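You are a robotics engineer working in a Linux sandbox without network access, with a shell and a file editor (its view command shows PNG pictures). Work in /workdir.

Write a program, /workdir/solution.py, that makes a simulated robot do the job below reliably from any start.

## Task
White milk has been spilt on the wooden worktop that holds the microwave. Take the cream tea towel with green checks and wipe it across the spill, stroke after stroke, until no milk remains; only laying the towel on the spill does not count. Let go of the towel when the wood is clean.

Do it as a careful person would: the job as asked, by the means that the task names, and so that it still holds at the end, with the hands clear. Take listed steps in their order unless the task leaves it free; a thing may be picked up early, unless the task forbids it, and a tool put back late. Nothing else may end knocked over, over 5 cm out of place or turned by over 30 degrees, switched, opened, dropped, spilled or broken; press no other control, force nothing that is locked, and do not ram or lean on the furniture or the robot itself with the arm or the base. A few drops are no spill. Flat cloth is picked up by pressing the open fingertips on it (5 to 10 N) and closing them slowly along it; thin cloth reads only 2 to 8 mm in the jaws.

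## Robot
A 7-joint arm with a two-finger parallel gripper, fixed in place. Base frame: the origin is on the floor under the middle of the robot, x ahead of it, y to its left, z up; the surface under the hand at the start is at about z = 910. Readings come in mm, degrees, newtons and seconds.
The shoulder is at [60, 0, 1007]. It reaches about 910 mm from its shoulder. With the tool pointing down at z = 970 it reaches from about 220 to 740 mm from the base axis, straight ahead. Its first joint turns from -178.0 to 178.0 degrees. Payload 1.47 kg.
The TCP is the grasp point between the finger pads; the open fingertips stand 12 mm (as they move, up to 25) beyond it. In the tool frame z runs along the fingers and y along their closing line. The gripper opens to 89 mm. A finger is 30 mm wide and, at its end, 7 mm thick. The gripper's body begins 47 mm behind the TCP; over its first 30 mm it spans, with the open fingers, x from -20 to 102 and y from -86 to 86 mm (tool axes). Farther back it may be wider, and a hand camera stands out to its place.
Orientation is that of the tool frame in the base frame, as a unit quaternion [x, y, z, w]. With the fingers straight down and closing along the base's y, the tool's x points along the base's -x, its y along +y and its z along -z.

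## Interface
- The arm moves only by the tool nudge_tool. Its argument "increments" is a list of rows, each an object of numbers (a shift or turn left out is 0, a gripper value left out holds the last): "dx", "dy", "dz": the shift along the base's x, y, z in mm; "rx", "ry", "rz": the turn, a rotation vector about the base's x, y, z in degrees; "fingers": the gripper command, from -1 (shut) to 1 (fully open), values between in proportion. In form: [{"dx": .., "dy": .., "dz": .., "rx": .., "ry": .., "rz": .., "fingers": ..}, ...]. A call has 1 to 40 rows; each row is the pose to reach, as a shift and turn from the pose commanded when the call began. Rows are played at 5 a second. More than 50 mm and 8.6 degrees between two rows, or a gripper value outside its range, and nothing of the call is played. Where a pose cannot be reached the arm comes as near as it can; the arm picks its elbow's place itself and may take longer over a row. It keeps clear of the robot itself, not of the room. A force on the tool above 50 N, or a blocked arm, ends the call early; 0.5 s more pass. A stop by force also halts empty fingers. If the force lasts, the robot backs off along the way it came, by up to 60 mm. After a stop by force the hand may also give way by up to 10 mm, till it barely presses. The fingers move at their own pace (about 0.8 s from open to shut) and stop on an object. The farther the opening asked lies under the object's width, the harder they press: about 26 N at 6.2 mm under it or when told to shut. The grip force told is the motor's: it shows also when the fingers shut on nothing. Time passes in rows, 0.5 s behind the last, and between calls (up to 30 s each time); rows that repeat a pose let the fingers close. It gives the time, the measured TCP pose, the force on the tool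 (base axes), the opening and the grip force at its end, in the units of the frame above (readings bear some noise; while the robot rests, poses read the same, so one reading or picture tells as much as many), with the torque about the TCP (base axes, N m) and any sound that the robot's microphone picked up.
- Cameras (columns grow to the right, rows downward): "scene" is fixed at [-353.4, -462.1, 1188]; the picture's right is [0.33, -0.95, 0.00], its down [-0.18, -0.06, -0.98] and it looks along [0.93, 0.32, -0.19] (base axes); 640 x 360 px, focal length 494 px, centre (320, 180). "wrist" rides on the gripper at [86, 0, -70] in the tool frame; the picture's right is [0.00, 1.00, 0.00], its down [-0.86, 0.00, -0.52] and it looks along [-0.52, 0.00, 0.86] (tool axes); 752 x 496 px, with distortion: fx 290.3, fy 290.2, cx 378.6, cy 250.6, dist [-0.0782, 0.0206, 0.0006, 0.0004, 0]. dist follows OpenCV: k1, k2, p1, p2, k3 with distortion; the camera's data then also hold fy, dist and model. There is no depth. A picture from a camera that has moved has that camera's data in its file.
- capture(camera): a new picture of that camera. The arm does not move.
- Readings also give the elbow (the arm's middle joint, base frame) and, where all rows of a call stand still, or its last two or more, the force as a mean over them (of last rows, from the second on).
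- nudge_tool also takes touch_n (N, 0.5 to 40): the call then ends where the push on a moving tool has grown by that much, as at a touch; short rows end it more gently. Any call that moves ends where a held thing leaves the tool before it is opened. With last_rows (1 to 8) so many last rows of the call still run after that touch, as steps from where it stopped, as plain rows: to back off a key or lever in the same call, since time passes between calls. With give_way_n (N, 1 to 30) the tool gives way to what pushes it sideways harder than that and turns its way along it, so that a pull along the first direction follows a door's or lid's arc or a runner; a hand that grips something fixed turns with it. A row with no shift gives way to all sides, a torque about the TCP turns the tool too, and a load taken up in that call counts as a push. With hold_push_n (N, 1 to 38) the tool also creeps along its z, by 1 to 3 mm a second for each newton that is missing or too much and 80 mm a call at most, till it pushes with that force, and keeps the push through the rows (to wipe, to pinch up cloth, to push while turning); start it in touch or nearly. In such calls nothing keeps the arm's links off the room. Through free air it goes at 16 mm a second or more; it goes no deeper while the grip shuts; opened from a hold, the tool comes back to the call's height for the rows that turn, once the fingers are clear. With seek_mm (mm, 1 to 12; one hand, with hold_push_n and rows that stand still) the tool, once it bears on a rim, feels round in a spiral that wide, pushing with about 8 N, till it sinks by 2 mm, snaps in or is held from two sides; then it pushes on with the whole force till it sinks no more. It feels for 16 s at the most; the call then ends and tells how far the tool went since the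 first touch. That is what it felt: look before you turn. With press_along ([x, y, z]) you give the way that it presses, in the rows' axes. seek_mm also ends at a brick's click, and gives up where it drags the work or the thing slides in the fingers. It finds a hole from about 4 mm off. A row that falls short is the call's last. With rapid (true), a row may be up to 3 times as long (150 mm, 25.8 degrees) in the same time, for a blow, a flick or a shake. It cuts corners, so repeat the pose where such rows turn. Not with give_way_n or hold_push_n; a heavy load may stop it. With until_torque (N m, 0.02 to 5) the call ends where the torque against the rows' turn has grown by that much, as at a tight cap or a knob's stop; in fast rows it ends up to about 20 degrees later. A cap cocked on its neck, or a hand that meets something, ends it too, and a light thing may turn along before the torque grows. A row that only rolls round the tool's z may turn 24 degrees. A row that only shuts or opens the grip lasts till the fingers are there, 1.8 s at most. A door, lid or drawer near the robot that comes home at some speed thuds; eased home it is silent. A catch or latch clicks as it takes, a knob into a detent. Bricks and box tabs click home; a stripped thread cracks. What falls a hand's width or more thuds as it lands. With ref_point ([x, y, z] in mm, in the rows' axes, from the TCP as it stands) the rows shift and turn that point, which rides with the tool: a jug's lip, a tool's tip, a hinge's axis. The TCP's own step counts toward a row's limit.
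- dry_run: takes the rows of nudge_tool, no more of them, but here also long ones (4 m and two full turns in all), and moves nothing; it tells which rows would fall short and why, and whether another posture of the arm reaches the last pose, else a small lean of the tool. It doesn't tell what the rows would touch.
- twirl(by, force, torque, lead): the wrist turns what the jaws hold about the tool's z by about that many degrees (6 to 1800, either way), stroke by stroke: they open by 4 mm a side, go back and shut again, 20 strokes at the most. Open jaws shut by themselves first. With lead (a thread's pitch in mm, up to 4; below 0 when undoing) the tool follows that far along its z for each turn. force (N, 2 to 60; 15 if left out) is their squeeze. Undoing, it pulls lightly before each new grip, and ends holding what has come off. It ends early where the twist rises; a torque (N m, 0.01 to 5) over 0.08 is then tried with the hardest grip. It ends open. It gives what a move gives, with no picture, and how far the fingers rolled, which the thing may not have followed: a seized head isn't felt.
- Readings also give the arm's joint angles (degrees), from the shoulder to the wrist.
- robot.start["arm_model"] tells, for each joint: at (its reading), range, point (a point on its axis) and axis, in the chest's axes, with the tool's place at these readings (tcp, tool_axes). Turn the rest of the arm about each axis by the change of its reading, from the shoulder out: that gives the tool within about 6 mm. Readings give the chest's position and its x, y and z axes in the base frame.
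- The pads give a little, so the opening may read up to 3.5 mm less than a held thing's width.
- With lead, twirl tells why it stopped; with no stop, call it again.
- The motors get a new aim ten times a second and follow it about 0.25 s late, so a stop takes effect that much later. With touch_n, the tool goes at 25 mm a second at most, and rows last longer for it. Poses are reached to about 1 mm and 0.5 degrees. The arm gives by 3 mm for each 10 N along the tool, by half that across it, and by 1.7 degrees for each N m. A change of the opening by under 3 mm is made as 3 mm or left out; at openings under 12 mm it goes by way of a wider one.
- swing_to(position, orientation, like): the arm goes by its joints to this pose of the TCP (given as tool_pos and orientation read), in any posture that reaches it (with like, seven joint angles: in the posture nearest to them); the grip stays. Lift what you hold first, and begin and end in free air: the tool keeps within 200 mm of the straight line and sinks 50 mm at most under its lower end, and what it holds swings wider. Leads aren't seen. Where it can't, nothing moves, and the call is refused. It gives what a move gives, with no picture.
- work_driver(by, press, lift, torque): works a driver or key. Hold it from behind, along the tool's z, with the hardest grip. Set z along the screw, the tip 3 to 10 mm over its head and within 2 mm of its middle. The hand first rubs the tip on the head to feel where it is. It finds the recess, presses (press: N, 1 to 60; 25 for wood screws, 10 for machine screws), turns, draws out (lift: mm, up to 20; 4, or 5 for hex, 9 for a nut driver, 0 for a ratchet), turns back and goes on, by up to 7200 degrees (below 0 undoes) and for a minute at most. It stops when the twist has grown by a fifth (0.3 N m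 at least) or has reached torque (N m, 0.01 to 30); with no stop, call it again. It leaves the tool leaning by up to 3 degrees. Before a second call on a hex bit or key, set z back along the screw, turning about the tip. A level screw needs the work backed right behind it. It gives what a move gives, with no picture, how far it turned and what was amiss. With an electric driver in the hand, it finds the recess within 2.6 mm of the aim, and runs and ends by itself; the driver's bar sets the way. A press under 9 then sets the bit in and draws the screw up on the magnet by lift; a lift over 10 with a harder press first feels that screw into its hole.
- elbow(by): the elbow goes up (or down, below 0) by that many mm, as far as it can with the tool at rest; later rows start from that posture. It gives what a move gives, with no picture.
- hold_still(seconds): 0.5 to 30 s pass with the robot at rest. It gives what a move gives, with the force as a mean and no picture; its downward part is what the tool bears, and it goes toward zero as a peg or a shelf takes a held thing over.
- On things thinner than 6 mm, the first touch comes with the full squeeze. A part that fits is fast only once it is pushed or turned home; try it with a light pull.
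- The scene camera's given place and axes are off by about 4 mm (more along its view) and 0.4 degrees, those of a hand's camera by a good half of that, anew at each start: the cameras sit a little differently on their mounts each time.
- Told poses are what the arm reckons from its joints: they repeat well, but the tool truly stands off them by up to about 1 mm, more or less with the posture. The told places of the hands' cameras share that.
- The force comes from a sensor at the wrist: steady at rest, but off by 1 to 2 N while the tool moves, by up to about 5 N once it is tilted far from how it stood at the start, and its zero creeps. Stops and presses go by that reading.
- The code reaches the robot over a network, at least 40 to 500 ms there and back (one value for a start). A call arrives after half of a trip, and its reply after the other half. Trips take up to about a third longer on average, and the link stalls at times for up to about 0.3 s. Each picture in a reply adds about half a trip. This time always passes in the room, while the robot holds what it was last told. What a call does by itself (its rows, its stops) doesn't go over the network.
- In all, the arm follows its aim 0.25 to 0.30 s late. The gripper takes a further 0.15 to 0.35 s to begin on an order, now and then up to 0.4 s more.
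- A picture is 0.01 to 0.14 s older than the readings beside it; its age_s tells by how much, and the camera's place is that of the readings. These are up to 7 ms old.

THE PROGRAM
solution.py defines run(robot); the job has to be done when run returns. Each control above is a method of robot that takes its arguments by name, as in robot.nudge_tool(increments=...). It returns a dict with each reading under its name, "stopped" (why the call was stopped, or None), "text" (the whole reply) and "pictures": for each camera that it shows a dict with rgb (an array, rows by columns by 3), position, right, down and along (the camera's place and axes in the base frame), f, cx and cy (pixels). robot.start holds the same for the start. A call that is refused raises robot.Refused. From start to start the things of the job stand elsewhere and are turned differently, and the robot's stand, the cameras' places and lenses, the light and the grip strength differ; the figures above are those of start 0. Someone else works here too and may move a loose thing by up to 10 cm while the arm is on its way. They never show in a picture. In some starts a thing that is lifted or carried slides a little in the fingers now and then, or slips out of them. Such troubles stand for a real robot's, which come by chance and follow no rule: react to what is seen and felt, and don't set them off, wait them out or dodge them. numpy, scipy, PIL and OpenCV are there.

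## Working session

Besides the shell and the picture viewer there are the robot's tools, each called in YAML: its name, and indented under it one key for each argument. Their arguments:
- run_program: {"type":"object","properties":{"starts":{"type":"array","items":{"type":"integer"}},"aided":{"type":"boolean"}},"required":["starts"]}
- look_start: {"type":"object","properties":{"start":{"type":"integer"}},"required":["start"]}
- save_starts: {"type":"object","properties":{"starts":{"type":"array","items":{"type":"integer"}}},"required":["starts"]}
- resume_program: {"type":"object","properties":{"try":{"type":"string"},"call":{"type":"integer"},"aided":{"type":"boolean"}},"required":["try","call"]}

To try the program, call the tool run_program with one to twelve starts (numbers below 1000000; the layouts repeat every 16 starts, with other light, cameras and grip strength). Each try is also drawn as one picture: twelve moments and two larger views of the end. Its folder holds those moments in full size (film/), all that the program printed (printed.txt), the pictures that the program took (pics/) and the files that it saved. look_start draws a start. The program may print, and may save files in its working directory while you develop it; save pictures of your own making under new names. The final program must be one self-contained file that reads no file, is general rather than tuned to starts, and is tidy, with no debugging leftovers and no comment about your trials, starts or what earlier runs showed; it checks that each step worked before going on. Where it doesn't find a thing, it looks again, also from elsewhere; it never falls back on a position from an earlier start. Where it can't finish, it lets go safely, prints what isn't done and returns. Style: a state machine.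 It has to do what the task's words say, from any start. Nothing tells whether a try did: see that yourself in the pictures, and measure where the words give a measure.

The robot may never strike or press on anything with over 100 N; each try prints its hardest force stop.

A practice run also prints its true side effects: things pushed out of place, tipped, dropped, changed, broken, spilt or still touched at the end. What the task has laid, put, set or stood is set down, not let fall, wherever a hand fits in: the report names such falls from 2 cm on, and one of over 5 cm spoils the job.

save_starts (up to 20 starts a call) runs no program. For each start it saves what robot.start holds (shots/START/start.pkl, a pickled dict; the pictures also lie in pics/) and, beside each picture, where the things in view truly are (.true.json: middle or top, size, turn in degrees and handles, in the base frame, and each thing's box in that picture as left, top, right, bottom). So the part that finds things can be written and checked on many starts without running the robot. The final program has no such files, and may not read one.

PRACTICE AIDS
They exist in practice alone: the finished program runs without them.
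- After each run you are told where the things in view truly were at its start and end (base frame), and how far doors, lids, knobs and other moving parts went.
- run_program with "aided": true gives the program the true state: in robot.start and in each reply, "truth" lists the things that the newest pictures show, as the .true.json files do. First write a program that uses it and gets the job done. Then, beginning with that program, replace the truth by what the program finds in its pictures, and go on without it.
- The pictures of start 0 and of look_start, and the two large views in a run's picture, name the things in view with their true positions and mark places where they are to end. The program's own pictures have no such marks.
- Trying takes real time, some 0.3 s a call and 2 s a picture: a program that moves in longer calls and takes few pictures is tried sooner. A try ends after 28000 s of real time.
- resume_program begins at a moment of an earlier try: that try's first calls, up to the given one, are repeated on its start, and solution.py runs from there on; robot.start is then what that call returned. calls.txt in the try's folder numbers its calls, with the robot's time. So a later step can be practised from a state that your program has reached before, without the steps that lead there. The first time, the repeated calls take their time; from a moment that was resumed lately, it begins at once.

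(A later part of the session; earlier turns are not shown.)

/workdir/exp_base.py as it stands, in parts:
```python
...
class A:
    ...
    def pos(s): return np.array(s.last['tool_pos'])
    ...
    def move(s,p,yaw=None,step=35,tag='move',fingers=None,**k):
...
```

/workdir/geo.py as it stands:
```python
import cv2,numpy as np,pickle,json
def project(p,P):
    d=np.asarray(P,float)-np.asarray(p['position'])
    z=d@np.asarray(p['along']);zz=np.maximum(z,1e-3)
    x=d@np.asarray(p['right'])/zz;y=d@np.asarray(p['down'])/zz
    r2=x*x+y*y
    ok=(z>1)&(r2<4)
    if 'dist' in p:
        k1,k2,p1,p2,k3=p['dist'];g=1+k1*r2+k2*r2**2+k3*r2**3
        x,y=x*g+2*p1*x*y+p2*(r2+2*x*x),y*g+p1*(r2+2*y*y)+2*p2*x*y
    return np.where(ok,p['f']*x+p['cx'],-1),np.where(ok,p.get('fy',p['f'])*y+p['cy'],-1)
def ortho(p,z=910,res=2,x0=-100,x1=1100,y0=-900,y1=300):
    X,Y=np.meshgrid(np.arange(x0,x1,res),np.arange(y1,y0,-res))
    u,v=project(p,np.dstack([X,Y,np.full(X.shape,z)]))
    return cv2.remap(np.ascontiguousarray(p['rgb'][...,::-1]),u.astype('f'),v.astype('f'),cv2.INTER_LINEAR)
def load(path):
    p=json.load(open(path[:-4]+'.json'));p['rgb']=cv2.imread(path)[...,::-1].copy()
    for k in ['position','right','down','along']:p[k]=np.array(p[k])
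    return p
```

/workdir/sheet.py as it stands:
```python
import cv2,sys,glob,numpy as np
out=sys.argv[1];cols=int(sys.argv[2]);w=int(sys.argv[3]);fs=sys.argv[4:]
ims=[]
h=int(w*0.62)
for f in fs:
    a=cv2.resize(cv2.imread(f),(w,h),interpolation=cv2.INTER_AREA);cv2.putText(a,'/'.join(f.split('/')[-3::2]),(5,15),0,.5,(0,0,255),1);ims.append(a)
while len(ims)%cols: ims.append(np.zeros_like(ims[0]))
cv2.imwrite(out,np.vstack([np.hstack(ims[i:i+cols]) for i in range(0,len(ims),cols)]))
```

View /workdir/v/s.png

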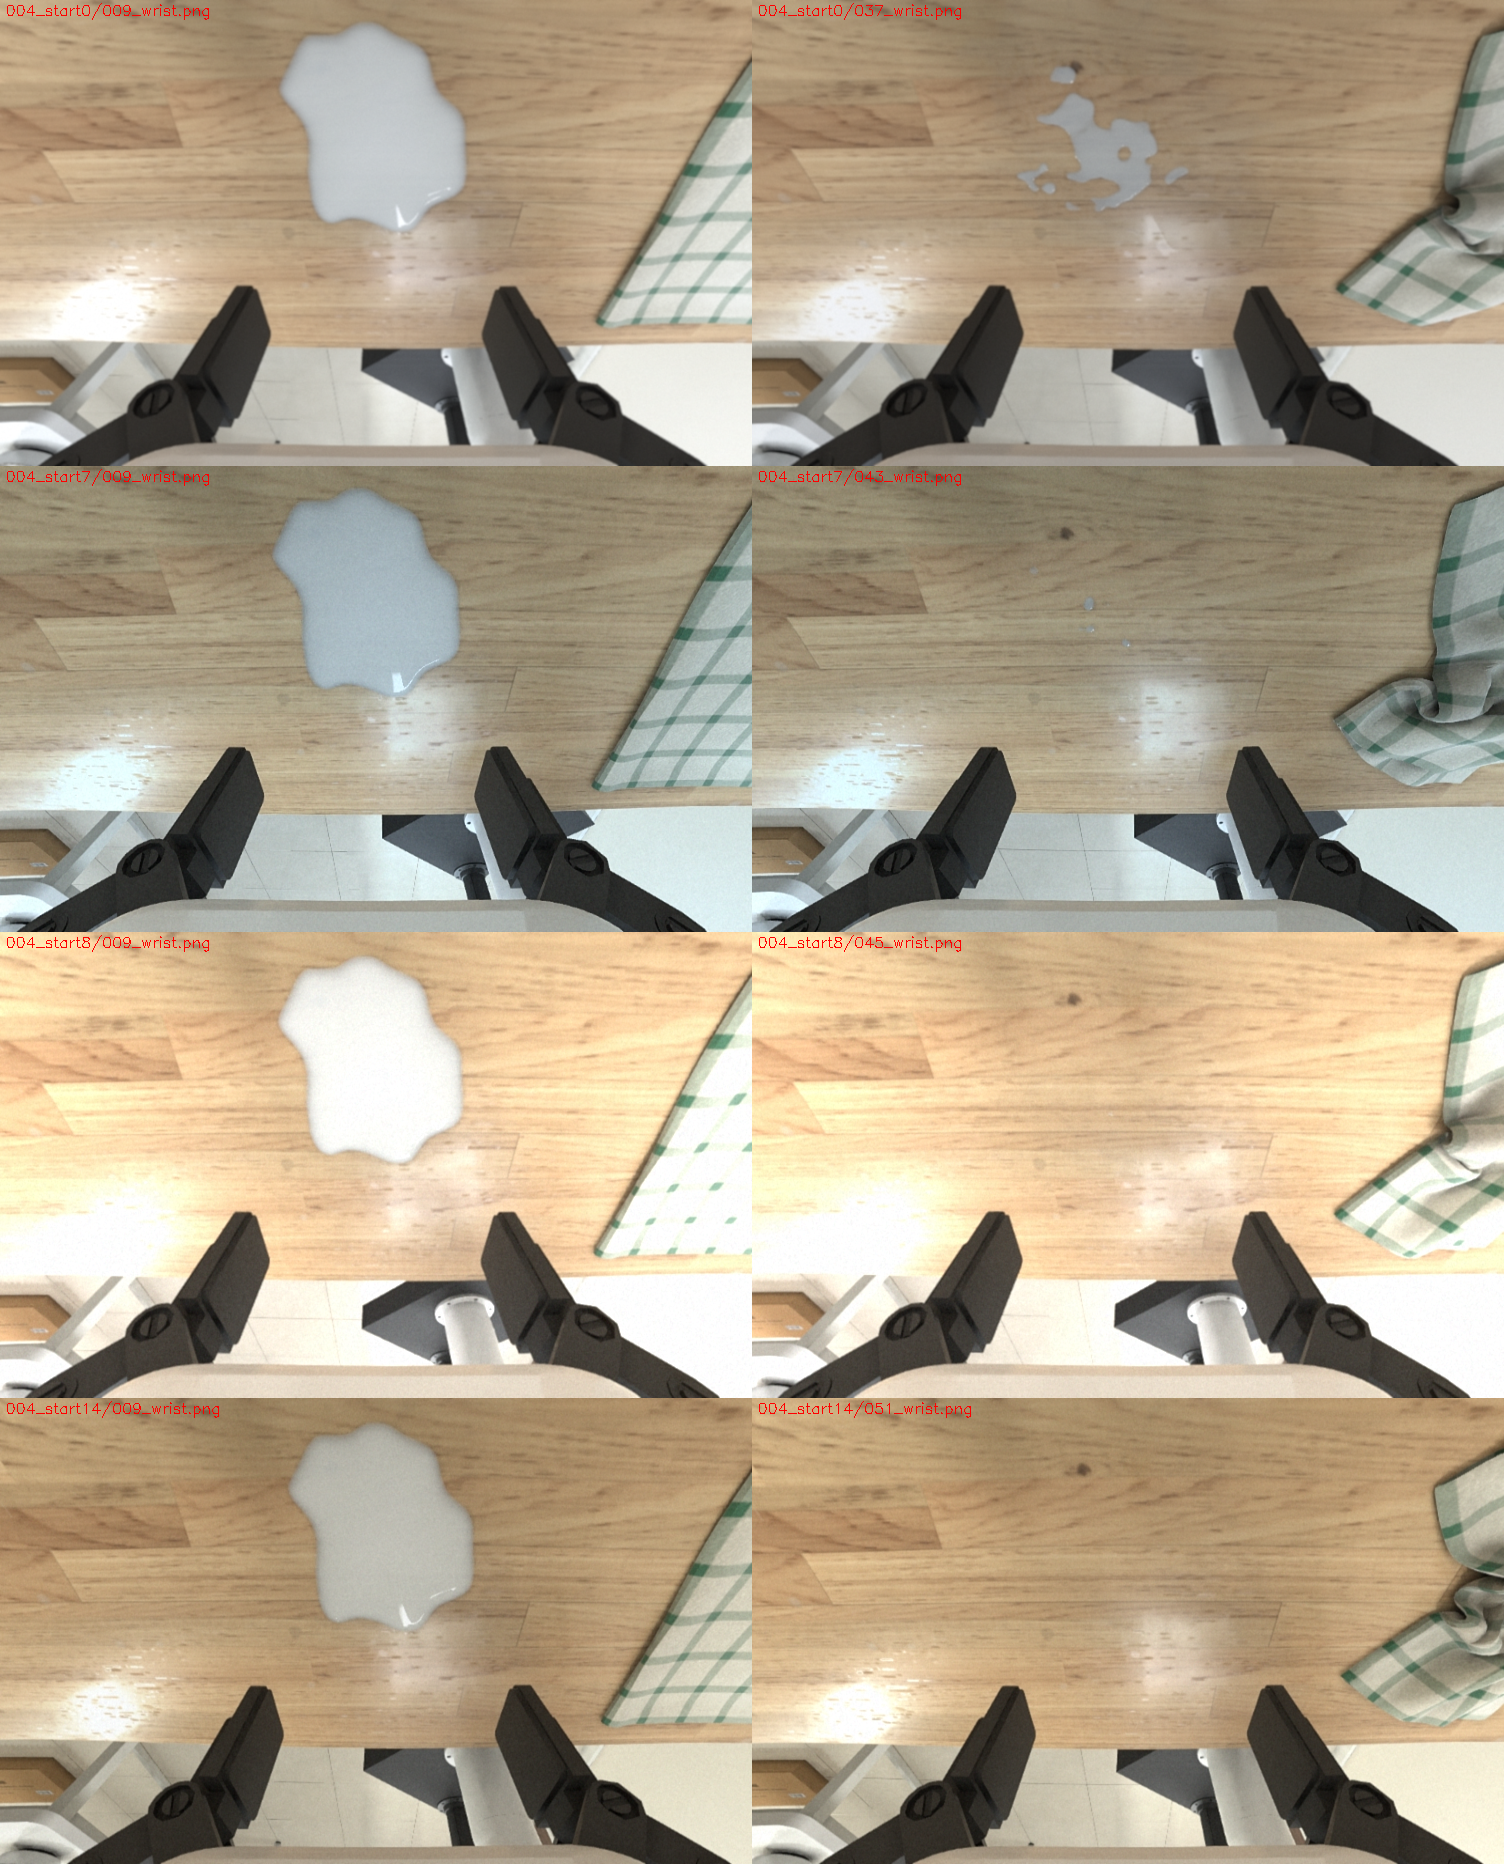

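```bash
cd /workdir; F=""; for s in 0 7 8 14; do w=($(ls runs/004_start$s/pics/*wrist.png)); c=($(ls runs/004_start$s/pics/*scene.png)); F="$F ${w[1]} ${w[4]} ${c[-3]} ${w[-3]}"; done; python3 sheet.py v/s.png 4 480 $F
```

```text
(no output)
```

View /workdir/v/s.png

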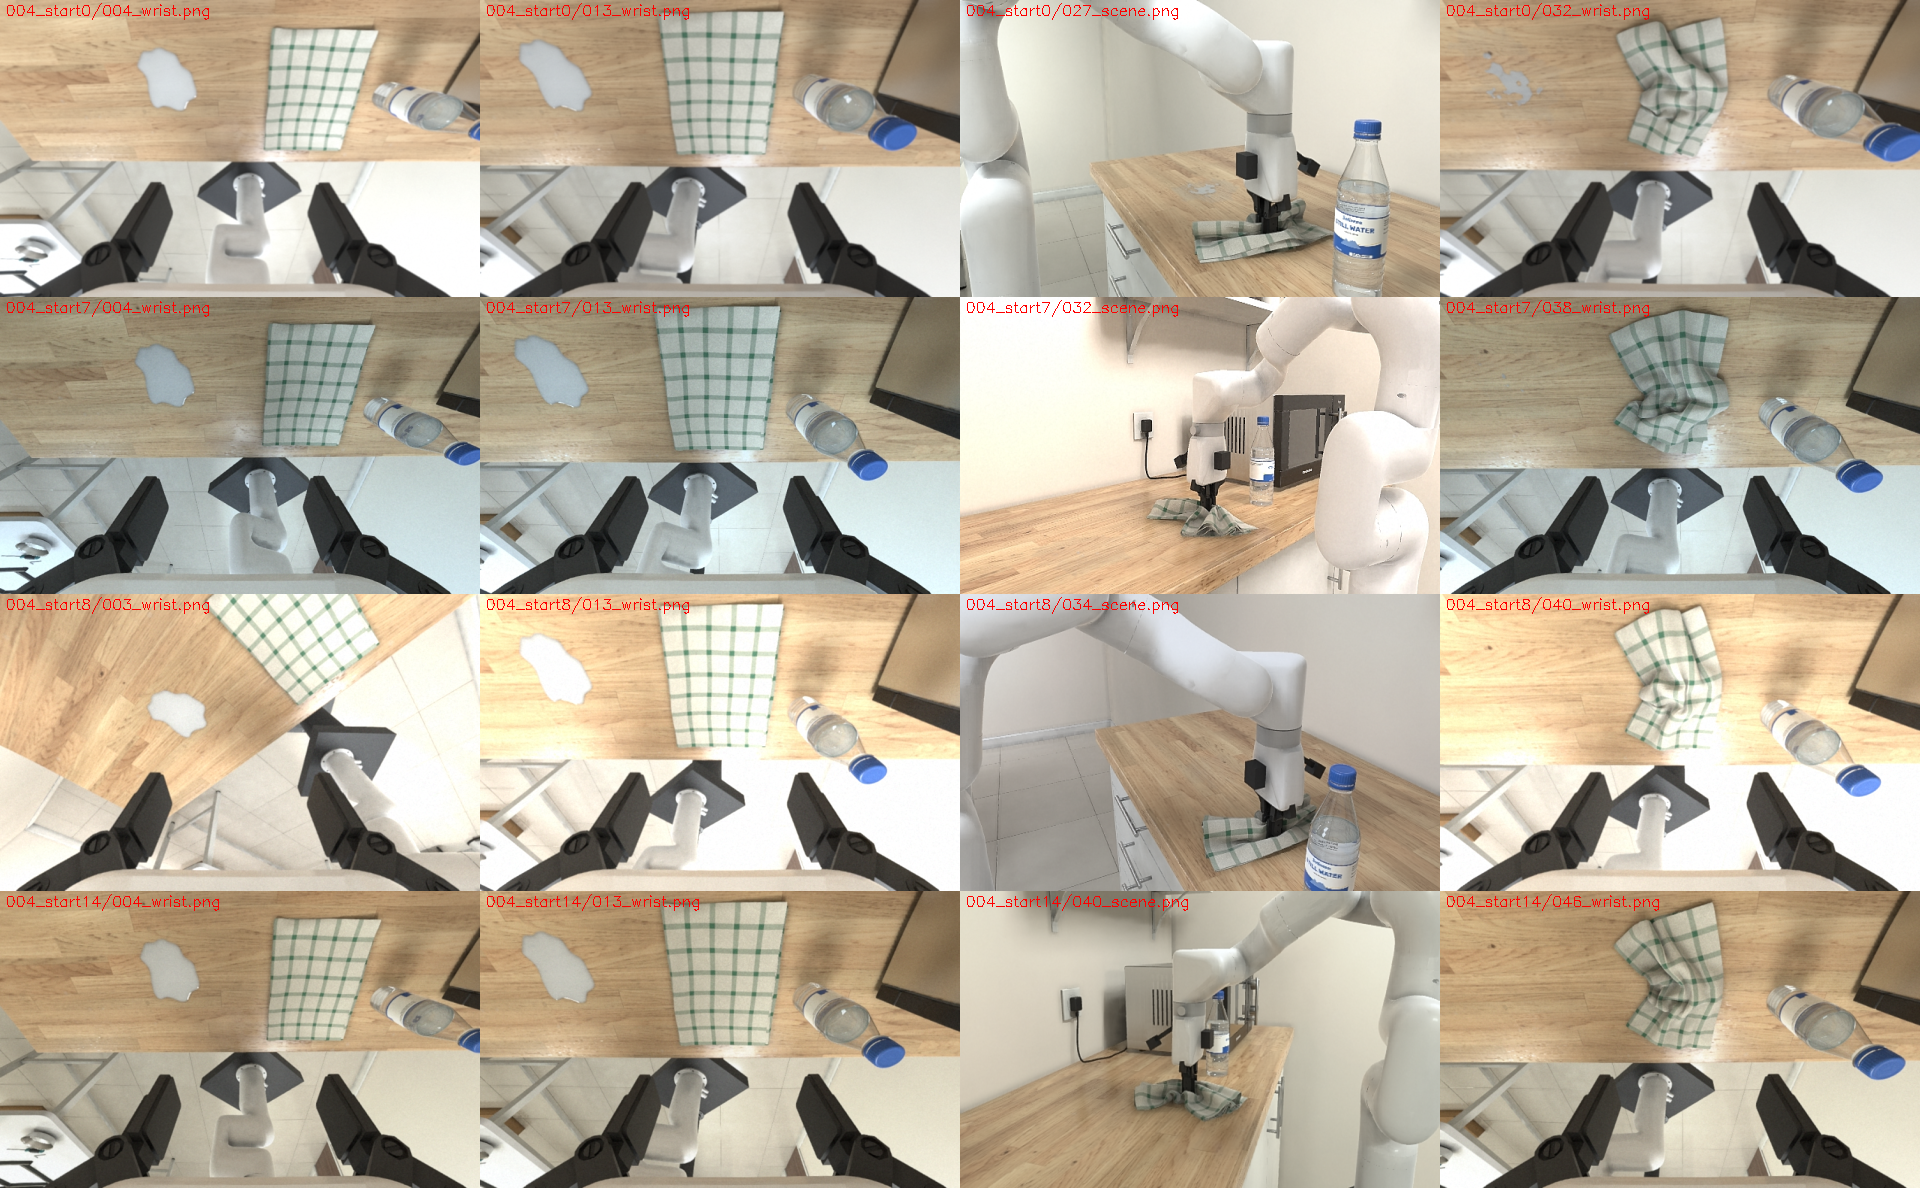

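```bash
cd /workdir; head -5 runs/004_start8/printed.txt; head -4 runs/004_start7/printed.txt; python3 sheet.py v/s.png 3 640 runs/004_start14/pics/0{1[89],2,3,4[01]}*wrist.png runs/004_start0/pics/028_wrist.png runs/004_start0/pics/025_wrist.png
```

```text
move t 1.1 [397.1, -285.0, 1249.8] [-0.001, 1.0, 0.0, 0.0] F [0.2, 0.1, 0.1] T [-0.01, 0.03, 0.0] w 88.7 0.1 stop None [] [-4.0, 6.6, -41.6, 62.3, 4.7, 112.6, 136.3] real 1
move t 4.8 [438.7, -333.9, 1248.1] [0.713, -0.701, 0.003, 0.0] F [0.3, 0.0, -0.1] T [0.0, 0.05, 0.0] w 88.7 0.0 stop None [] [-34.4, 32.7, -26.1, 21.4, 17.4, 127.1, 43.0] real 4
move t 7.7 [562.9, -237.0, 1130.2] [0.924, -0.383, -0.004, -0.001] F [-0.1, 0.2, 0.5] T [-0.03, -0.01, 0.0] w 88.7 0.0 stop None [] [-12.3, 20.6, -18.4, 64.1, 6.4, 96.6, 16.2] real 7
move t 10.4 [555.4, -230.6, 1030.1] [0.924, -0.383, 0.002, 0.001] F [0.2, 0.1, 0.1] T [-0.02, 0.03, 0.0] w 88.7 0.0 stop None [] [-9.4, 13.8, -17.9, 90.1, 4.2, 76.5, 17.1] real 10
move t 12.6 [556.3, -231.0, 1149.5] [0.924, -0.383, 0.002, 0.001] F [0.3, -0.1, -0.5] T [0.0, 0.03, 0.0] w 88.7 0.0 stop None [] [-12.0, 19.3, -18.2, 62.7, 5.9, 98.6, 16.7] real 13
move t 1.6 [384.5, -42.6, 1250.4] [0.0, 1.0, 0.0, 0.0] F [0.1, -0.2, 0.0] T [0.03, 0.01, 0.0] w 88.8 0.1 stop None [] [-94.1, -37.8, 43.5, 84.4, 29.6, 121.3, 139.1] real 1
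move t 6.5 [425.6, -251.0, 1250.1] [0.924, -0.382, -0.001, -0.001] F [0.2, 0.0, -0.2] T [0.0, 0.03, 0.0] w 88.8 0.1 stop None [] [-73.9, 8.2, 46.6, 61.1, -6.3, 113.3, 14.9] real 4
move t 10.1 [526.3, -132.8, 1130.4] [0.923, -0.384, 0.002, 0.002] F [-0.1, -0.3, -0.1] T [0.05, -0.01, -0.01] w 88.8 0.1 stop None [] [-64.6, 4.2, 51.4, 86.9, -3.5, 90.3, 31.8] real 8
move t 13.6 [520.3, -123.7, 1029.5] [0.924, -0.383, 0.0, 0.001] F [0.0, -0.2, 0.0] T [0.03, -0.01, -0.01] w 88.8 0.0 stop None [] [-64.2, -0.6, 49.0, 107.0, 0.3, 73.4, 29.7] real 11[ WARN:0@0.008] global loadsave.cpp:275 findDecoder imread_('runs/004_start14/pics/01[89]*wrist.png'): can't open/read file: check file path/integrity
Traceback (most recent call last):
  File "/workdir/sheet.py", line 6, in <module>
    a=cv2.resize(cv2.imread(f),(w,h),interpolation=cv2.INTER_AREA);cv2.putText(a,'/'.join(f.split('/')[-3::2]),(5,15),0,.5,(0,0,255),1);ims.append(a)
cv2.error: OpenCV(4.12.0) /io/opencv/modules/imgproc/src/resize.cpp:4208: error: (-215:Assertion failed) !ssize.empty() in function 'resize'
```

View /workdir/v/s.png

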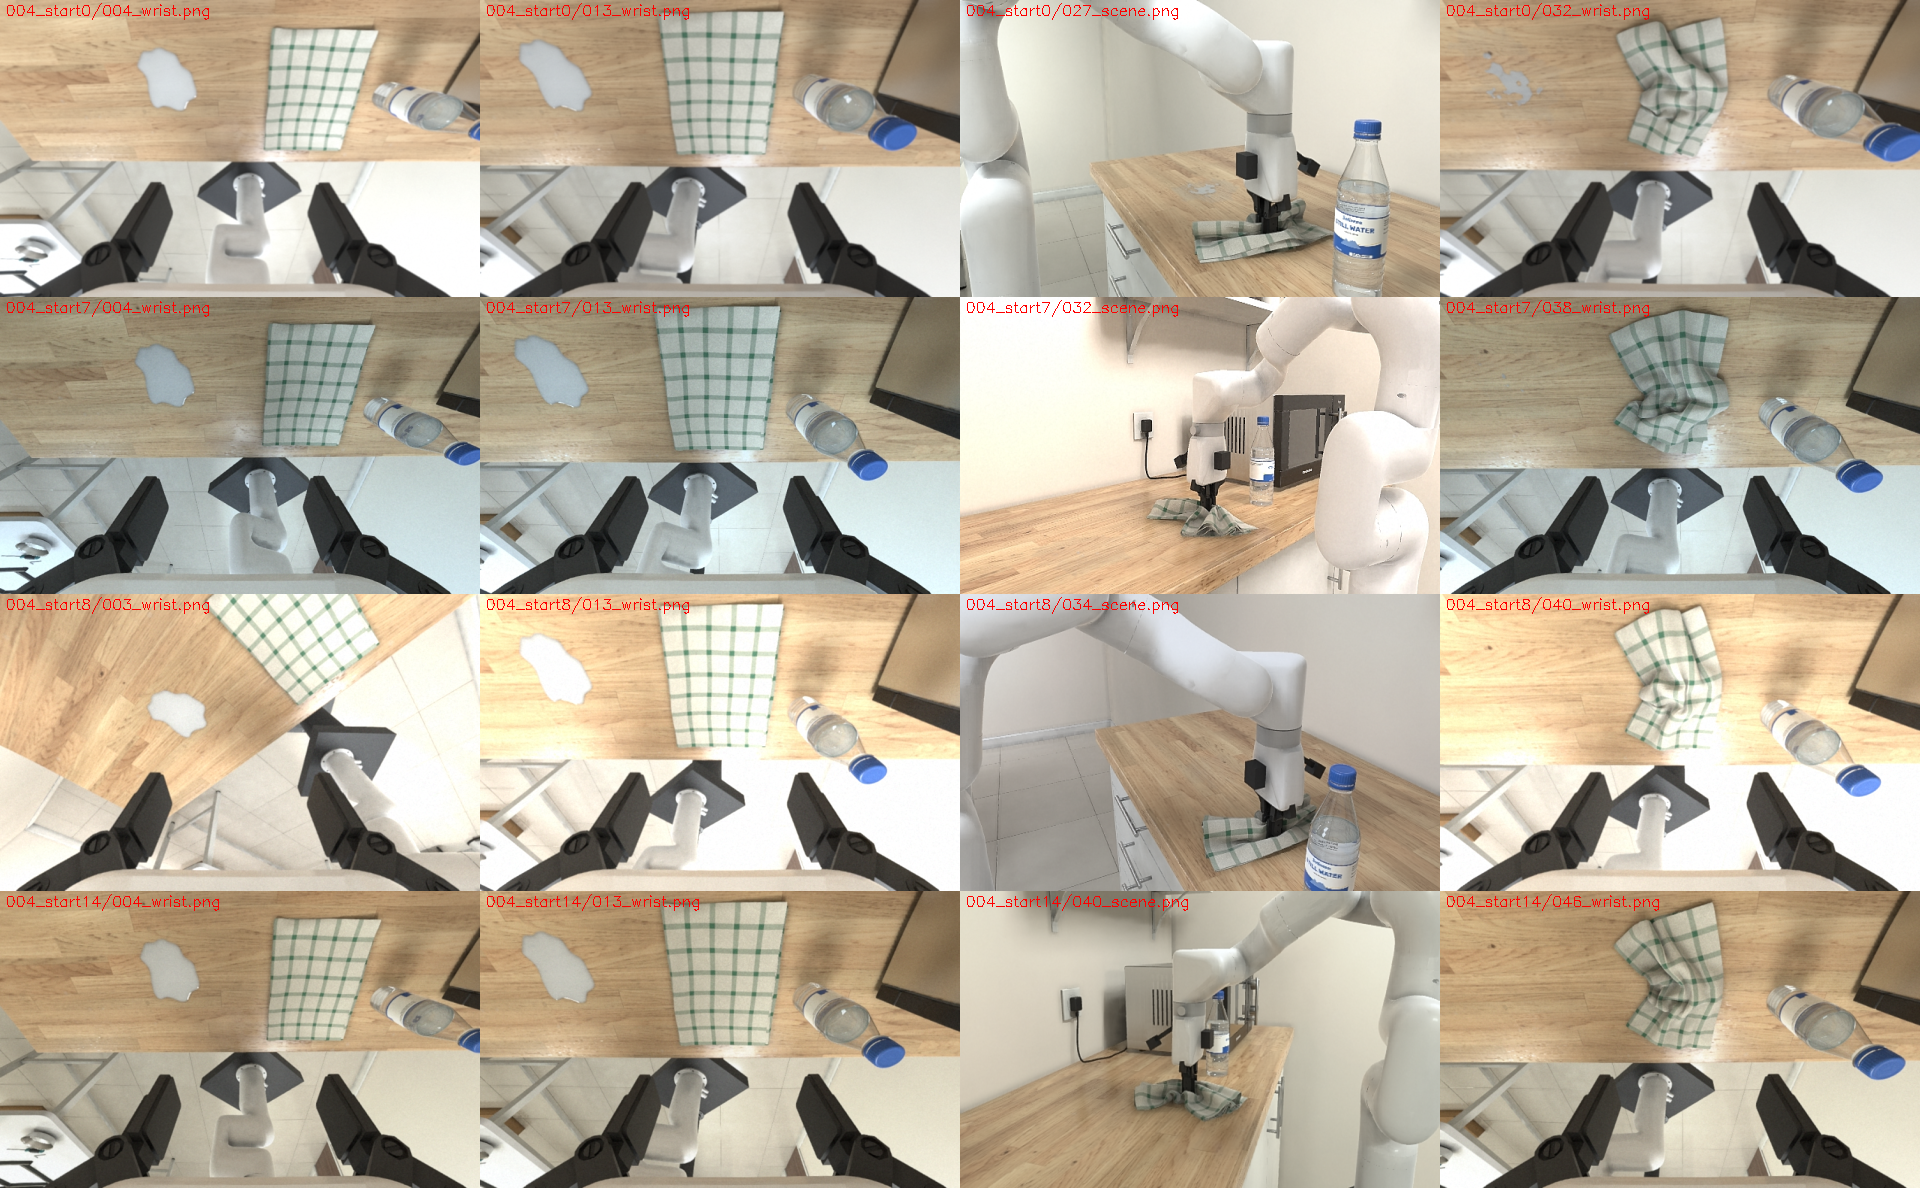

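```bash
cd /workdir; python3 -c "
from geo import *
import glob
rows=[]
for s,c in [(0,(266,-385)),(7,(301,-350)),(8,(337,-456)),(14,(266,-385))]:
    fs=sorted(glob.glob(f'runs/004_start{s}/pics/*scene.png'))
    ims=[]
    for f in [fs[1],fs[-3],fs[-1]]:
        p=load(f);u,v=project(p,[c[0]+247,c[1]+197,910]);u=int(u);v=min(int(v),320)
        ims.append(cv2.resize(p['rgb'][v-40:v+40,u-100:u+100,::-1],None,fx=3,fy=3,interpolation=cv2.INTER_CUBIC))
    rows.append(np.hstack(ims))
cv2.imwrite('v/s.png',np.vstack(rows))
"; python3 sheet.py v/t.png 3 560 $(ls runs/004_start14/pics/*wrist.png | sed -n 6,12p) runs/004_start0/pics/028_wrist.png runs/004_start0/pics/025_wrist.png
```

```text
(no output)
```

View /workdir/v/s.png

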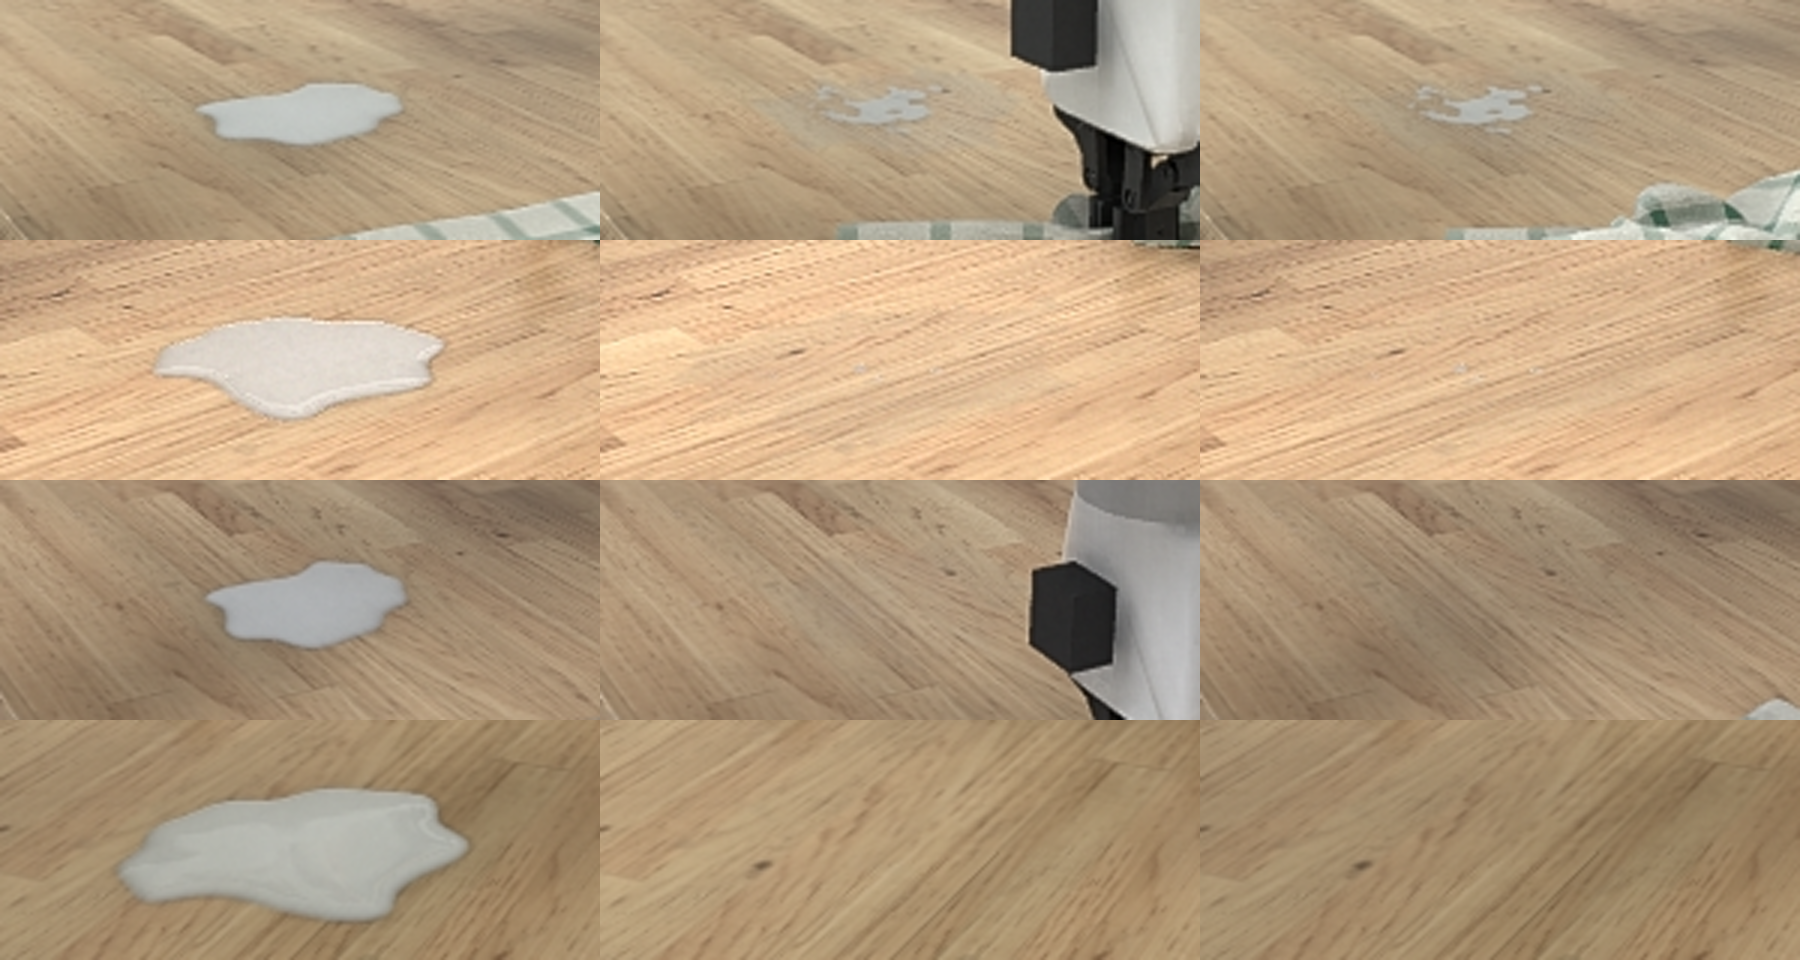

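View /workdir/v/t.png

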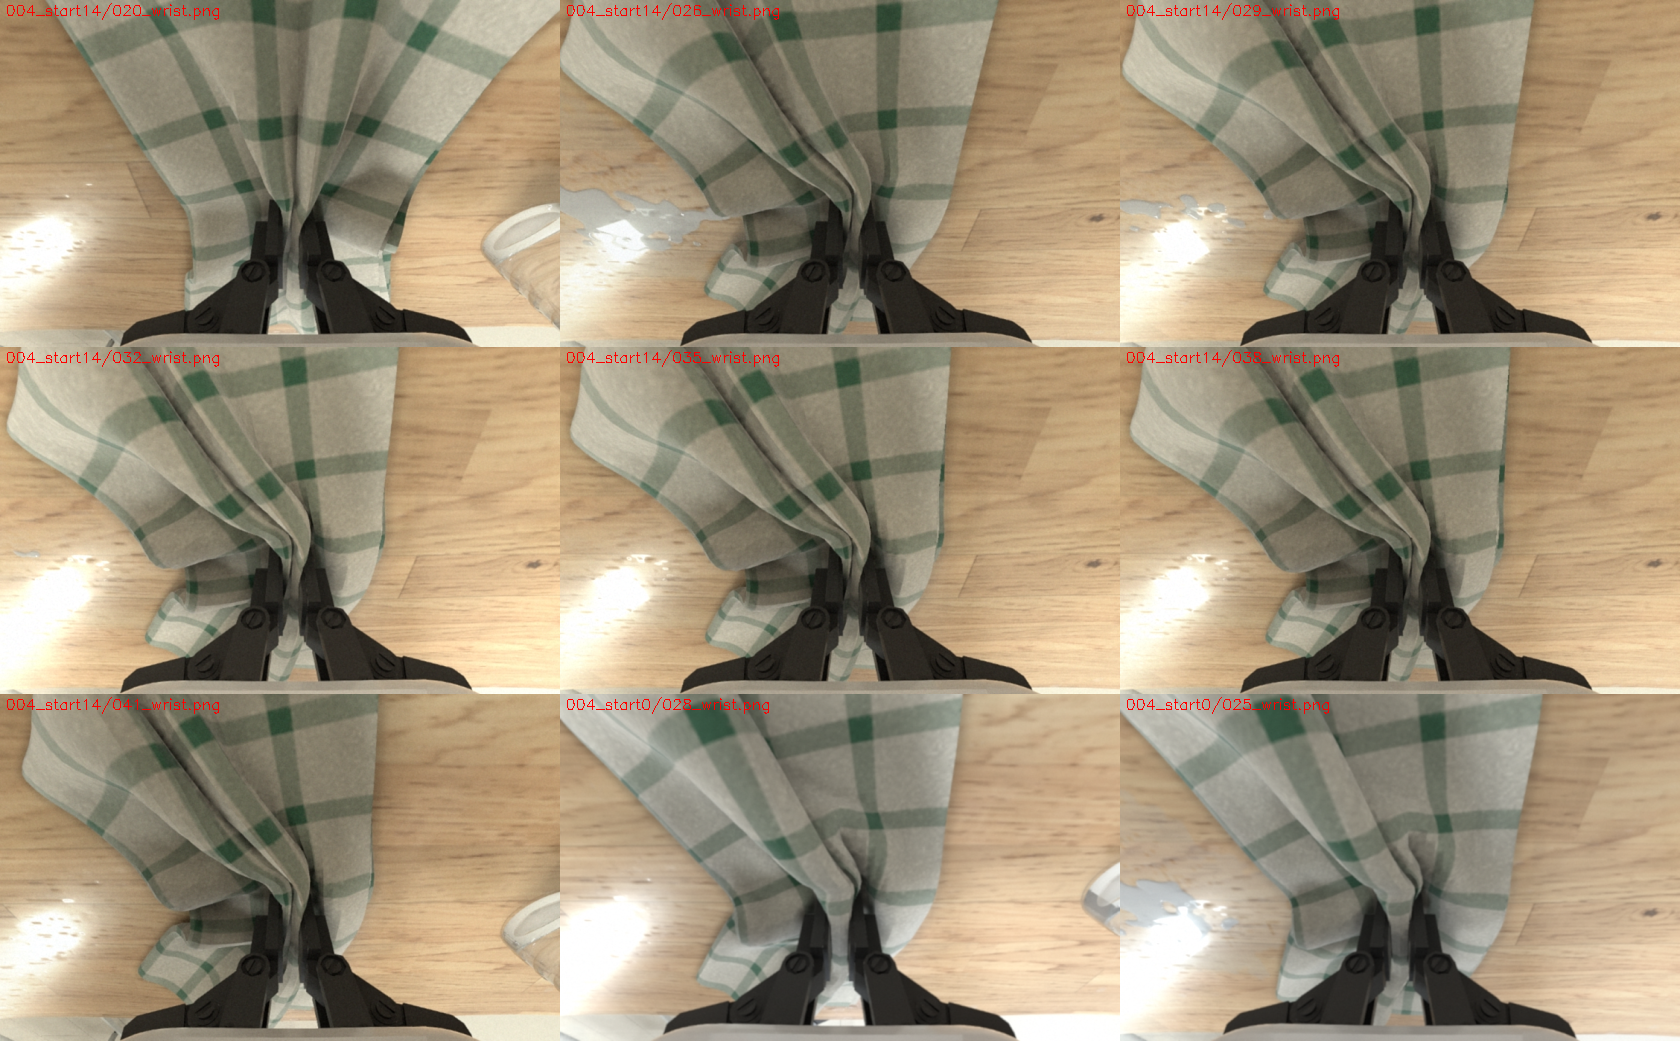

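```bash
cd /workdir; cat exp_base.py | sed 's/^        print(tag.*$/        pass/' > solution.py; cat >> solution.py <<'E'
def run(robot):
    import json
    a=A(robot)
    c=np.array([t for t in robot.start['truth'] if t['name']=='tea towel'][0]['centre'][:2])
    s=c+[247,197]; u=np.array([1,1])/2**.5; v=np.array([1,-1])/2**.5
    T=[]
    def look():
        T.append({t['name']:t['centre'] for t in a.look('wrist')['truth']})
    a.move([*a.pos[:2],1210],0); look()
    yaw=np.degrees(np.arctan2(c[1],c[0]-60))+180
    a.move([*c,1195],yaw); look()
    a.move([*(s-40*v),1120],135); look()
    a.move([*(s-220*u),1080],135); look()
    a.move([*(s-220*u),1195],135)
    a.move([*c,1195],135); look()
    a.move([*c,1000],135); look()
    a.move([*c,1195],135)
    json.dump(dict(c=list(c),T=T),open('truth.json','w'))
E
```

```text
(no output)
```

run_program:
  starts: [1,2,3,4,5,6,8,9,10,11,13,15]
  aided: true

```text
start 1: the program ran to its end; ended at 22 s after 14 calls; force stops 0; side effects: none; picture: runs/005_start1/film.png
truly, at the start (base frame, mm): tea towel middle [266.0, -456.0, 913.0], its own corners [[94.0, -428.0, 911.0], [100.0, -431.0, 913.0], [100.0, -431.0, 915.0], [102.0, -423.0, 917.0]], 26% lying open
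truly, at the end (base frame, mm): tea towel middle [266.0, -456.0, 913.0], its own corners [[94.0, -428.0, 911.0], [100.0, -431.0, 913.0], [100.0, -431.0, 915.0], [102.0, -423.0, 917.0]], 26% lying open; lid middle [209.0, -633.0, 1120.0], turned -115.0 degrees; water bottle middle [209.0, -633.0, 1016.0], turned -115.0 degrees

start 2: the program ran to its end; ended at 22 s after 14 calls; force stops 0; side effects: none; picture: runs/005_start2/film.png
truly, at the start (base frame, mm): tea towel middle [301.0, -420.0, 913.0], its own corners [[130.0, -392.0, 911.0], [135.0, -395.0, 913.0], [135.0, -395.0, 915.0], [137.0, -388.0, 917.0]], 26% lying open; lid middle [252.0, -606.0, 1120.0], turned -115.0 degrees; water bottle middle [252.0, -606.0, 1016.0], turned -115.0 degrees
truly, at the end (base frame, mm): tea towel middle [301.0, -420.0, 913.0], its own corners [[130.0, -392.0, 911.0], [135.0, -395.0, 913.0], [135.0, -395.0, 915.0], [137.0, -388.0, 917.0]], 26% lying open; lid middle [252.0, -606.0, 1120.0], turned -115.0 degrees; water bottle middle [252.0, -606.0, 1016.0], turned -115.0 degrees
truly, parts that move: top counter drawer slides from 0 (shut) to 475 (open) mm: 0 at the start, 0 to 0 on the way, 0 at the end

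start 3: the program ran to its end; ended at 21 s after 14 calls; force stops 0; side effects: none; picture: runs/005_start3/film.png
truly, at the start (base frame, mm): tea towel middle [372.0, -420.0, 913.0], its own corners [[200.0, -392.0, 911.0], [206.0, -395.0, 913.0], [206.0, -395.0, 915.0], [208.0, -387.0, 917.0]], 26% lying open
truly, at the end (base frame, mm): tea towel middle [372.0, -420.0, 913.0], its own corners [[200.0, -392.0, 911.0], [206.0, -395.0, 913.0], [206.0, -395.0, 915.0], [208.0, -387.0, 917.0]], 26% lying open; lid middle [318.0, -600.0, 1120.0], turned -115.0 degrees; water bottle middle [318.0, -600.0, 1016.0], turned -115.0 degrees

start 4: the program ran to its end; ended at 21 s after 14 calls; force stops 0; side effects: none; picture: runs/005_start4/film.png
truly, at the start (base frame, mm): tea towel middle [301.0, -420.0, 913.0], its own corners [[130.0, -392.0, 911.0], [136.0, -395.0, 913.0], [135.0, -395.0, 915.0], [137.0, -388.0, 917.0]], 26% lying open; lid middle [364.0, -718.0, 1120.0], turned -115.0 degrees; water bottle middle [364.0, -718.0, 1016.0], turned -115.0 degrees
truly, at the end (base frame, mm): tea towel middle [301.0, -420.0, 913.0], its own corners [[130.0, -392.0, 911.0], [136.0, -395.0, 913.0], [135.0, -395.0, 915.0], [137.0, -388.0, 917.0]], 26% lying open; lid middle [364.0, -718.0, 1120.0], turned -115.0 degrees; water bottle middle [364.0, -718.0, 1016.0], turned -115.0 degrees
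truly, parts that move: top counter drawer slides from 0 (shut) to 475 (open) mm: 0 at the start, 0 to 0 on the way, 0 at the end

start 5: the program ran to its end; ended at 19 s after 14 calls; force stops 0; side effects: none; picture: runs/005_start5/film.png
truly, at the start (base frame, mm): tea towel middle [301.0, -350.0, 913.0], its own corners [[130.0, -322.0, 911.0], [136.0, -325.0, 913.0], [135.0, -324.0, 915.0], [137.0, -317.0, 917.0]], 26% lying open; lid middle [334.0, -616.0, 1120.0], turned -115.0 degrees; water bottle middle [334.0, -616.0, 1016.0], turned -115.0 degrees; microwave door middle [-32.0, -680.0, 1051.0], turned to 0.0 degrees (shut 0.0, open 100.0); microwave plug middle [508.0, -748.0, 1080.0], turned -135.0 degrees
truly, at the end (base frame, mm): tea towel middle [301.0, -350.0, 913.0], its own corners [[130.0, -322.0, 911.0], [136.0, -325.0, 913.0], [135.0, -324.0, 915.0], [137.0, -317.0, 917.0]], 26% lying open; lid middle [334.0, -616.0, 1120.0], turned -115.0 degrees; water bottle middle [334.0, -616.0, 1016.0], turned -115.0 degrees
truly, parts that move: microwave door turns from 0 (shut) to 100 (open) degrees: 0 at the start, 0 to 0 on the way, 0 at the end

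start 6: the program ran to its end; ended at 18 s after 14 calls; force stops 0; side effects: none; picture: runs/005_start6/film.png
truly, at the start (base frame, mm): tea towel middle [266.0, -385.0, 913.0], its own corners [[94.0, -357.0, 911.0], [100.0, -360.0, 913.0], [100.0, -360.0, 915.0], [102.0, -352.0, 917.0]], 26% lying open; lid middle [185.0, -539.0, 1120.0], turned -115.0 degrees; water bottle middle [185.0, -539.0, 1016.0], turned -115.0 degrees
truly, at the end (base frame, mm): tea towel middle [266.0, -385.0, 913.0], its own corners [[94.0, -357.0, 911.0], [100.0, -360.0, 913.0], [100.0, -360.0, 915.0], [102.0, -352.0, 917.0]], 26% lying open; lid middle [185.0, -539.0, 1120.0], turned -115.0 degrees; water bottle middle [185.0, -539.0, 1016.0], turned -115.0 degrees
truly, parts that move: top counter drawer slides from 0 (shut) to 475 (open) mm: 0 at the start, 0 to 0 on the way, 0 at the end

start 8: the program ran to its end; ended at 23 s after 14 calls; force stops 0; side effects: none; picture: runs/005_start8/film.png
truly, at the start (base frame, mm): tea towel middle [337.0, -456.0, 913.0], its own corners [[165.0, -428.0, 911.0], [171.0, -431.0, 913.0], [170.0, -430.0, 915.0], [173.0, -423.0, 917.0]], 26% lying open; lid middle [188.0, -542.0, 1120.0], turned -115.0 degrees; water bottle middle [188.0, -542.0, 1016.0], turned -115.0 degrees
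truly, at the end (base frame, mm): tea towel middle [337.0, -456.0, 913.0], its own corners [[165.0, -428.0, 911.0], [171.0, -431.0, 913.0], [170.0, -430.0, 915.0], [173.0, -423.0, 917.0]], 26% lying open; lid middle [188.0, -542.0, 1120.0], turned -115.0 degrees; water bottle middle [188.0, -542.0, 1016.0], turned -115.0 degrees
truly, parts that move: top counter drawer slides from 0 (shut) to 475 (open) mm: 0 at the start, 0 to 0 on the way, 0 at the end

start 9: the program ran to its end; ended at 21 s after 14 calls; force stops 0; side effects: none; picture: runs/005_start9/film.png
truly, at the start (base frame, mm): tea towel middle [301.0, -491.0, 913.0], its own corners [[130.0, -463.0, 911.0], [136.0, -466.0, 913.0], [135.0, -466.0, 915.0], [137.0, -458.0, 917.0]], 26% lying open; lid middle [242.0, -666.0, 1120.0], turned -115.0 degrees; water bottle middle [242.0, -666.0, 1016.0], turned -115.0 degrees
truly, at the end (base frame, mm): tea towel middle [301.0, -491.0, 913.0], its own corners [[130.0, -463.0, 911.0], [136.0, -466.0, 913.0], [135.0, -466.0, 915.0], [137.0, -458.0, 917.0]], 26% lying open; lid middle [242.0, -666.0, 1120.0], turned -115.0 degrees; water bottle middle [242.0, -666.0, 1016.0], turned -115.0 degrees

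start 10: the program ran to its end; ended at 17 s after 14 calls; force stops 0; side effects: none; picture: runs/005_start10/film.png
truly, at the start (base frame, mm): tea towel middle [301.0, -420.0, 913.0], its own corners [[130.0, -392.0, 911.0], [136.0, -395.0, 913.0], [135.0, -395.0, 915.0], [137.0, -388.0, 917.0]], 26% lying open; lid middle [161.0, -514.0, 1120.0], turned -115.0 degrees; water bottle middle [161.0, -514.0, 1016.0], turned -115.0 degrees; microwave door middle [-32.0, -751.0, 1051.0], turned to 0.0 degrees (shut 0.0, open 100.0)
truly, at the end (base frame, mm): tea towel middle [301.0, -420.0, 913.0], its own corners [[130.0, -392.0, 911.0], [136.0, -395.0, 913.0], [135.0, -395.0, 915.0], [137.0, -388.0, 917.0]], 26% lying open; lid middle [161.0, -514.0, 1120.0], turned -115.0 degrees; water bottle middle [161.0, -514.0, 1016.0], turned -115.0 degrees
truly, parts that move: microwave door turns from 0 (shut) to 100 (open) degrees: 0 at the start, 0 to 0 on the way, 0 at the end

start 11: the program ran to its end; ended at 17 s after 14 calls; force stops 0; side effects: none; picture: runs/005_start11/film.png
truly, at the start (base frame, mm): tea towel middle [301.0, -420.0, 913.0], its own corners [[130.0, -392.0, 911.0], [135.0, -395.0, 913.0], [135.0, -395.0, 915.0], [137.0, -388.0, 917.0]], 26% lying open; lid middle [243.0, -676.0, 1120.0], turned -115.0 degrees; water bottle middle [243.0, -676.0, 1016.0], turned -115.0 degrees
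truly, at the end (base frame, mm): tea towel middle [301.0, -420.0, 913.0], its own corners [[130.0, -392.0, 911.0], [135.0, -395.0, 913.0], [135.0, -395.0, 915.0], [137.0, -388.0, 917.0]], 26% lying open; lid middle [243.0, -676.0, 1120.0], turned -115.0 degrees; water bottle middle [243.0, -676.0, 1016.0], turned -115.0 degrees

start 13: the program ran to its end; ended at 19 s after 14 calls; force stops 0; side effects: none; picture: runs/005_start13/film.png
truly, at the start (base frame, mm): tea towel middle [337.0, -456.0, 913.0], its own corners [[165.0, -428.0, 911.0], [171.0, -431.0, 913.0], [170.0, -430.0, 915.0], [173.0, -423.0, 917.0]], 26% lying open; lid middle [251.0, -604.0, 1120.0], turned -115.0 degrees; water bottle middle [251.0, -604.0, 1016.0], turned -115.0 degrees; microwave door middle [3.0, -786.0, 1051.0], turned to 0.0 degrees (shut 0.0, open 100.0)
truly, at the end (base frame, mm): tea towel middle [337.0, -456.0, 913.0], its own corners [[165.0, -428.0, 911.0], [171.0, -431.0, 913.0], [170.0, -430.0, 915.0], [173.0, -423.0, 917.0]], 26% lying open; lid middle [251.0, -604.0, 1120.0], turned -115.0 degrees; water bottle middle [251.0, -604.0, 1016.0], turned -115.0 degrees
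truly, parts that move: microwave door turns from 0 (shut) to 100 (open) degrees: 0 at the start, 0 to 0 on the way, 0 at the end

start 15: the program ran to its end; ended at 18 s after 14 calls; force stops 0; side effects: none; picture: runs/005_start15/film.png
truly, at the start (base frame, mm): tea towel middle [231.0, -420.0, 913.0], its own corners [[59.0, -392.0, 911.0], [65.0, -395.0, 913.0], [64.0, -395.0, 915.0], [67.0, -388.0, 917.0]], 26% lying open; lid middle [166.0, -590.0, 1120.0], turned -115.0 degrees; water bottle middle [166.0, -590.0, 1016.0], turned -115.0 degrees
truly, at the end (base frame, mm): tea towel middle [231.0, -420.0, 913.0], its own corners [[59.0, -392.0, 911.0], [65.0, -395.0, 913.0], [64.0, -395.0, 915.0], [67.0, -388.0, 917.0]], 26% lying open; lid middle [166.0, -590.0, 1120.0], turned -115.0 degrees; water bottle middle [166.0, -590.0, 1016.0], turned -115.0 degrees
```

save_starts:
  starts: [16,17,18,19,20,21,22,23,24,25,26,27,28,29,30,31,32,33,34,35]

```text
shots/16: start.pkl, pics/000_scene.true.json, pics/000_wrist.true.json
shots/17: start.pkl, pics/000_scene.true.json, pics/000_wrist.true.json
shots/18: start.pkl, pics/000_scene.true.json, pics/000_wrist.true.json
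shots/19: start.pkl, pics/000_scene.true.json, pics/000_wrist.true.json
shots/20: start.pkl, pics/000_scene.true.json, pics/000_wrist.true.json
shots/21: start.pkl, pics/000_scene.true.json, pics/000_wrist.true.json
shots/22: start.pkl, pics/000_scene.true.json, pics/000_wrist.true.json
shots/23: start.pkl, pics/000_scene.true.json, pics/000_wrist.true.json
shots/24: start.pkl, pics/000_scene.true.json, pics/000_wrist.true.json
shots/25: start.pkl, pics/000_scene.true.json, pics/000_wrist.true.json
shots/26: start.pkl, pics/000_scene.true.json, pics/000_wrist.true.json
shots/27: start.pkl, pics/000_scene.true.json, pics/000_wrist.true.json
shots/28: start.pkl, pics/000_scene.true.json, pics/000_wrist.true.json
shots/29: start.pkl, pics/000_scene.true.json, pics/000_wrist.true.json
shots/30: start.pkl, pics/000_scene.true.json, pics/000_wrist.true.json
shots/31: start.pkl, pics/000_scene.true.json, pics/000_wrist.true.json
shots/32: start.pkl, pics/000_scene.true.json, pics/000_wrist.true.json
shots/33: start.pkl, pics/000_scene.true.json, pics/000_wrist.true.json
shots/34: start.pkl, pics/000_scene.true.json, pics/000_wrist.true.json
shots/35: start.pkl, pics/000_scene.true.json, pics/000_wrist.true.json
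```

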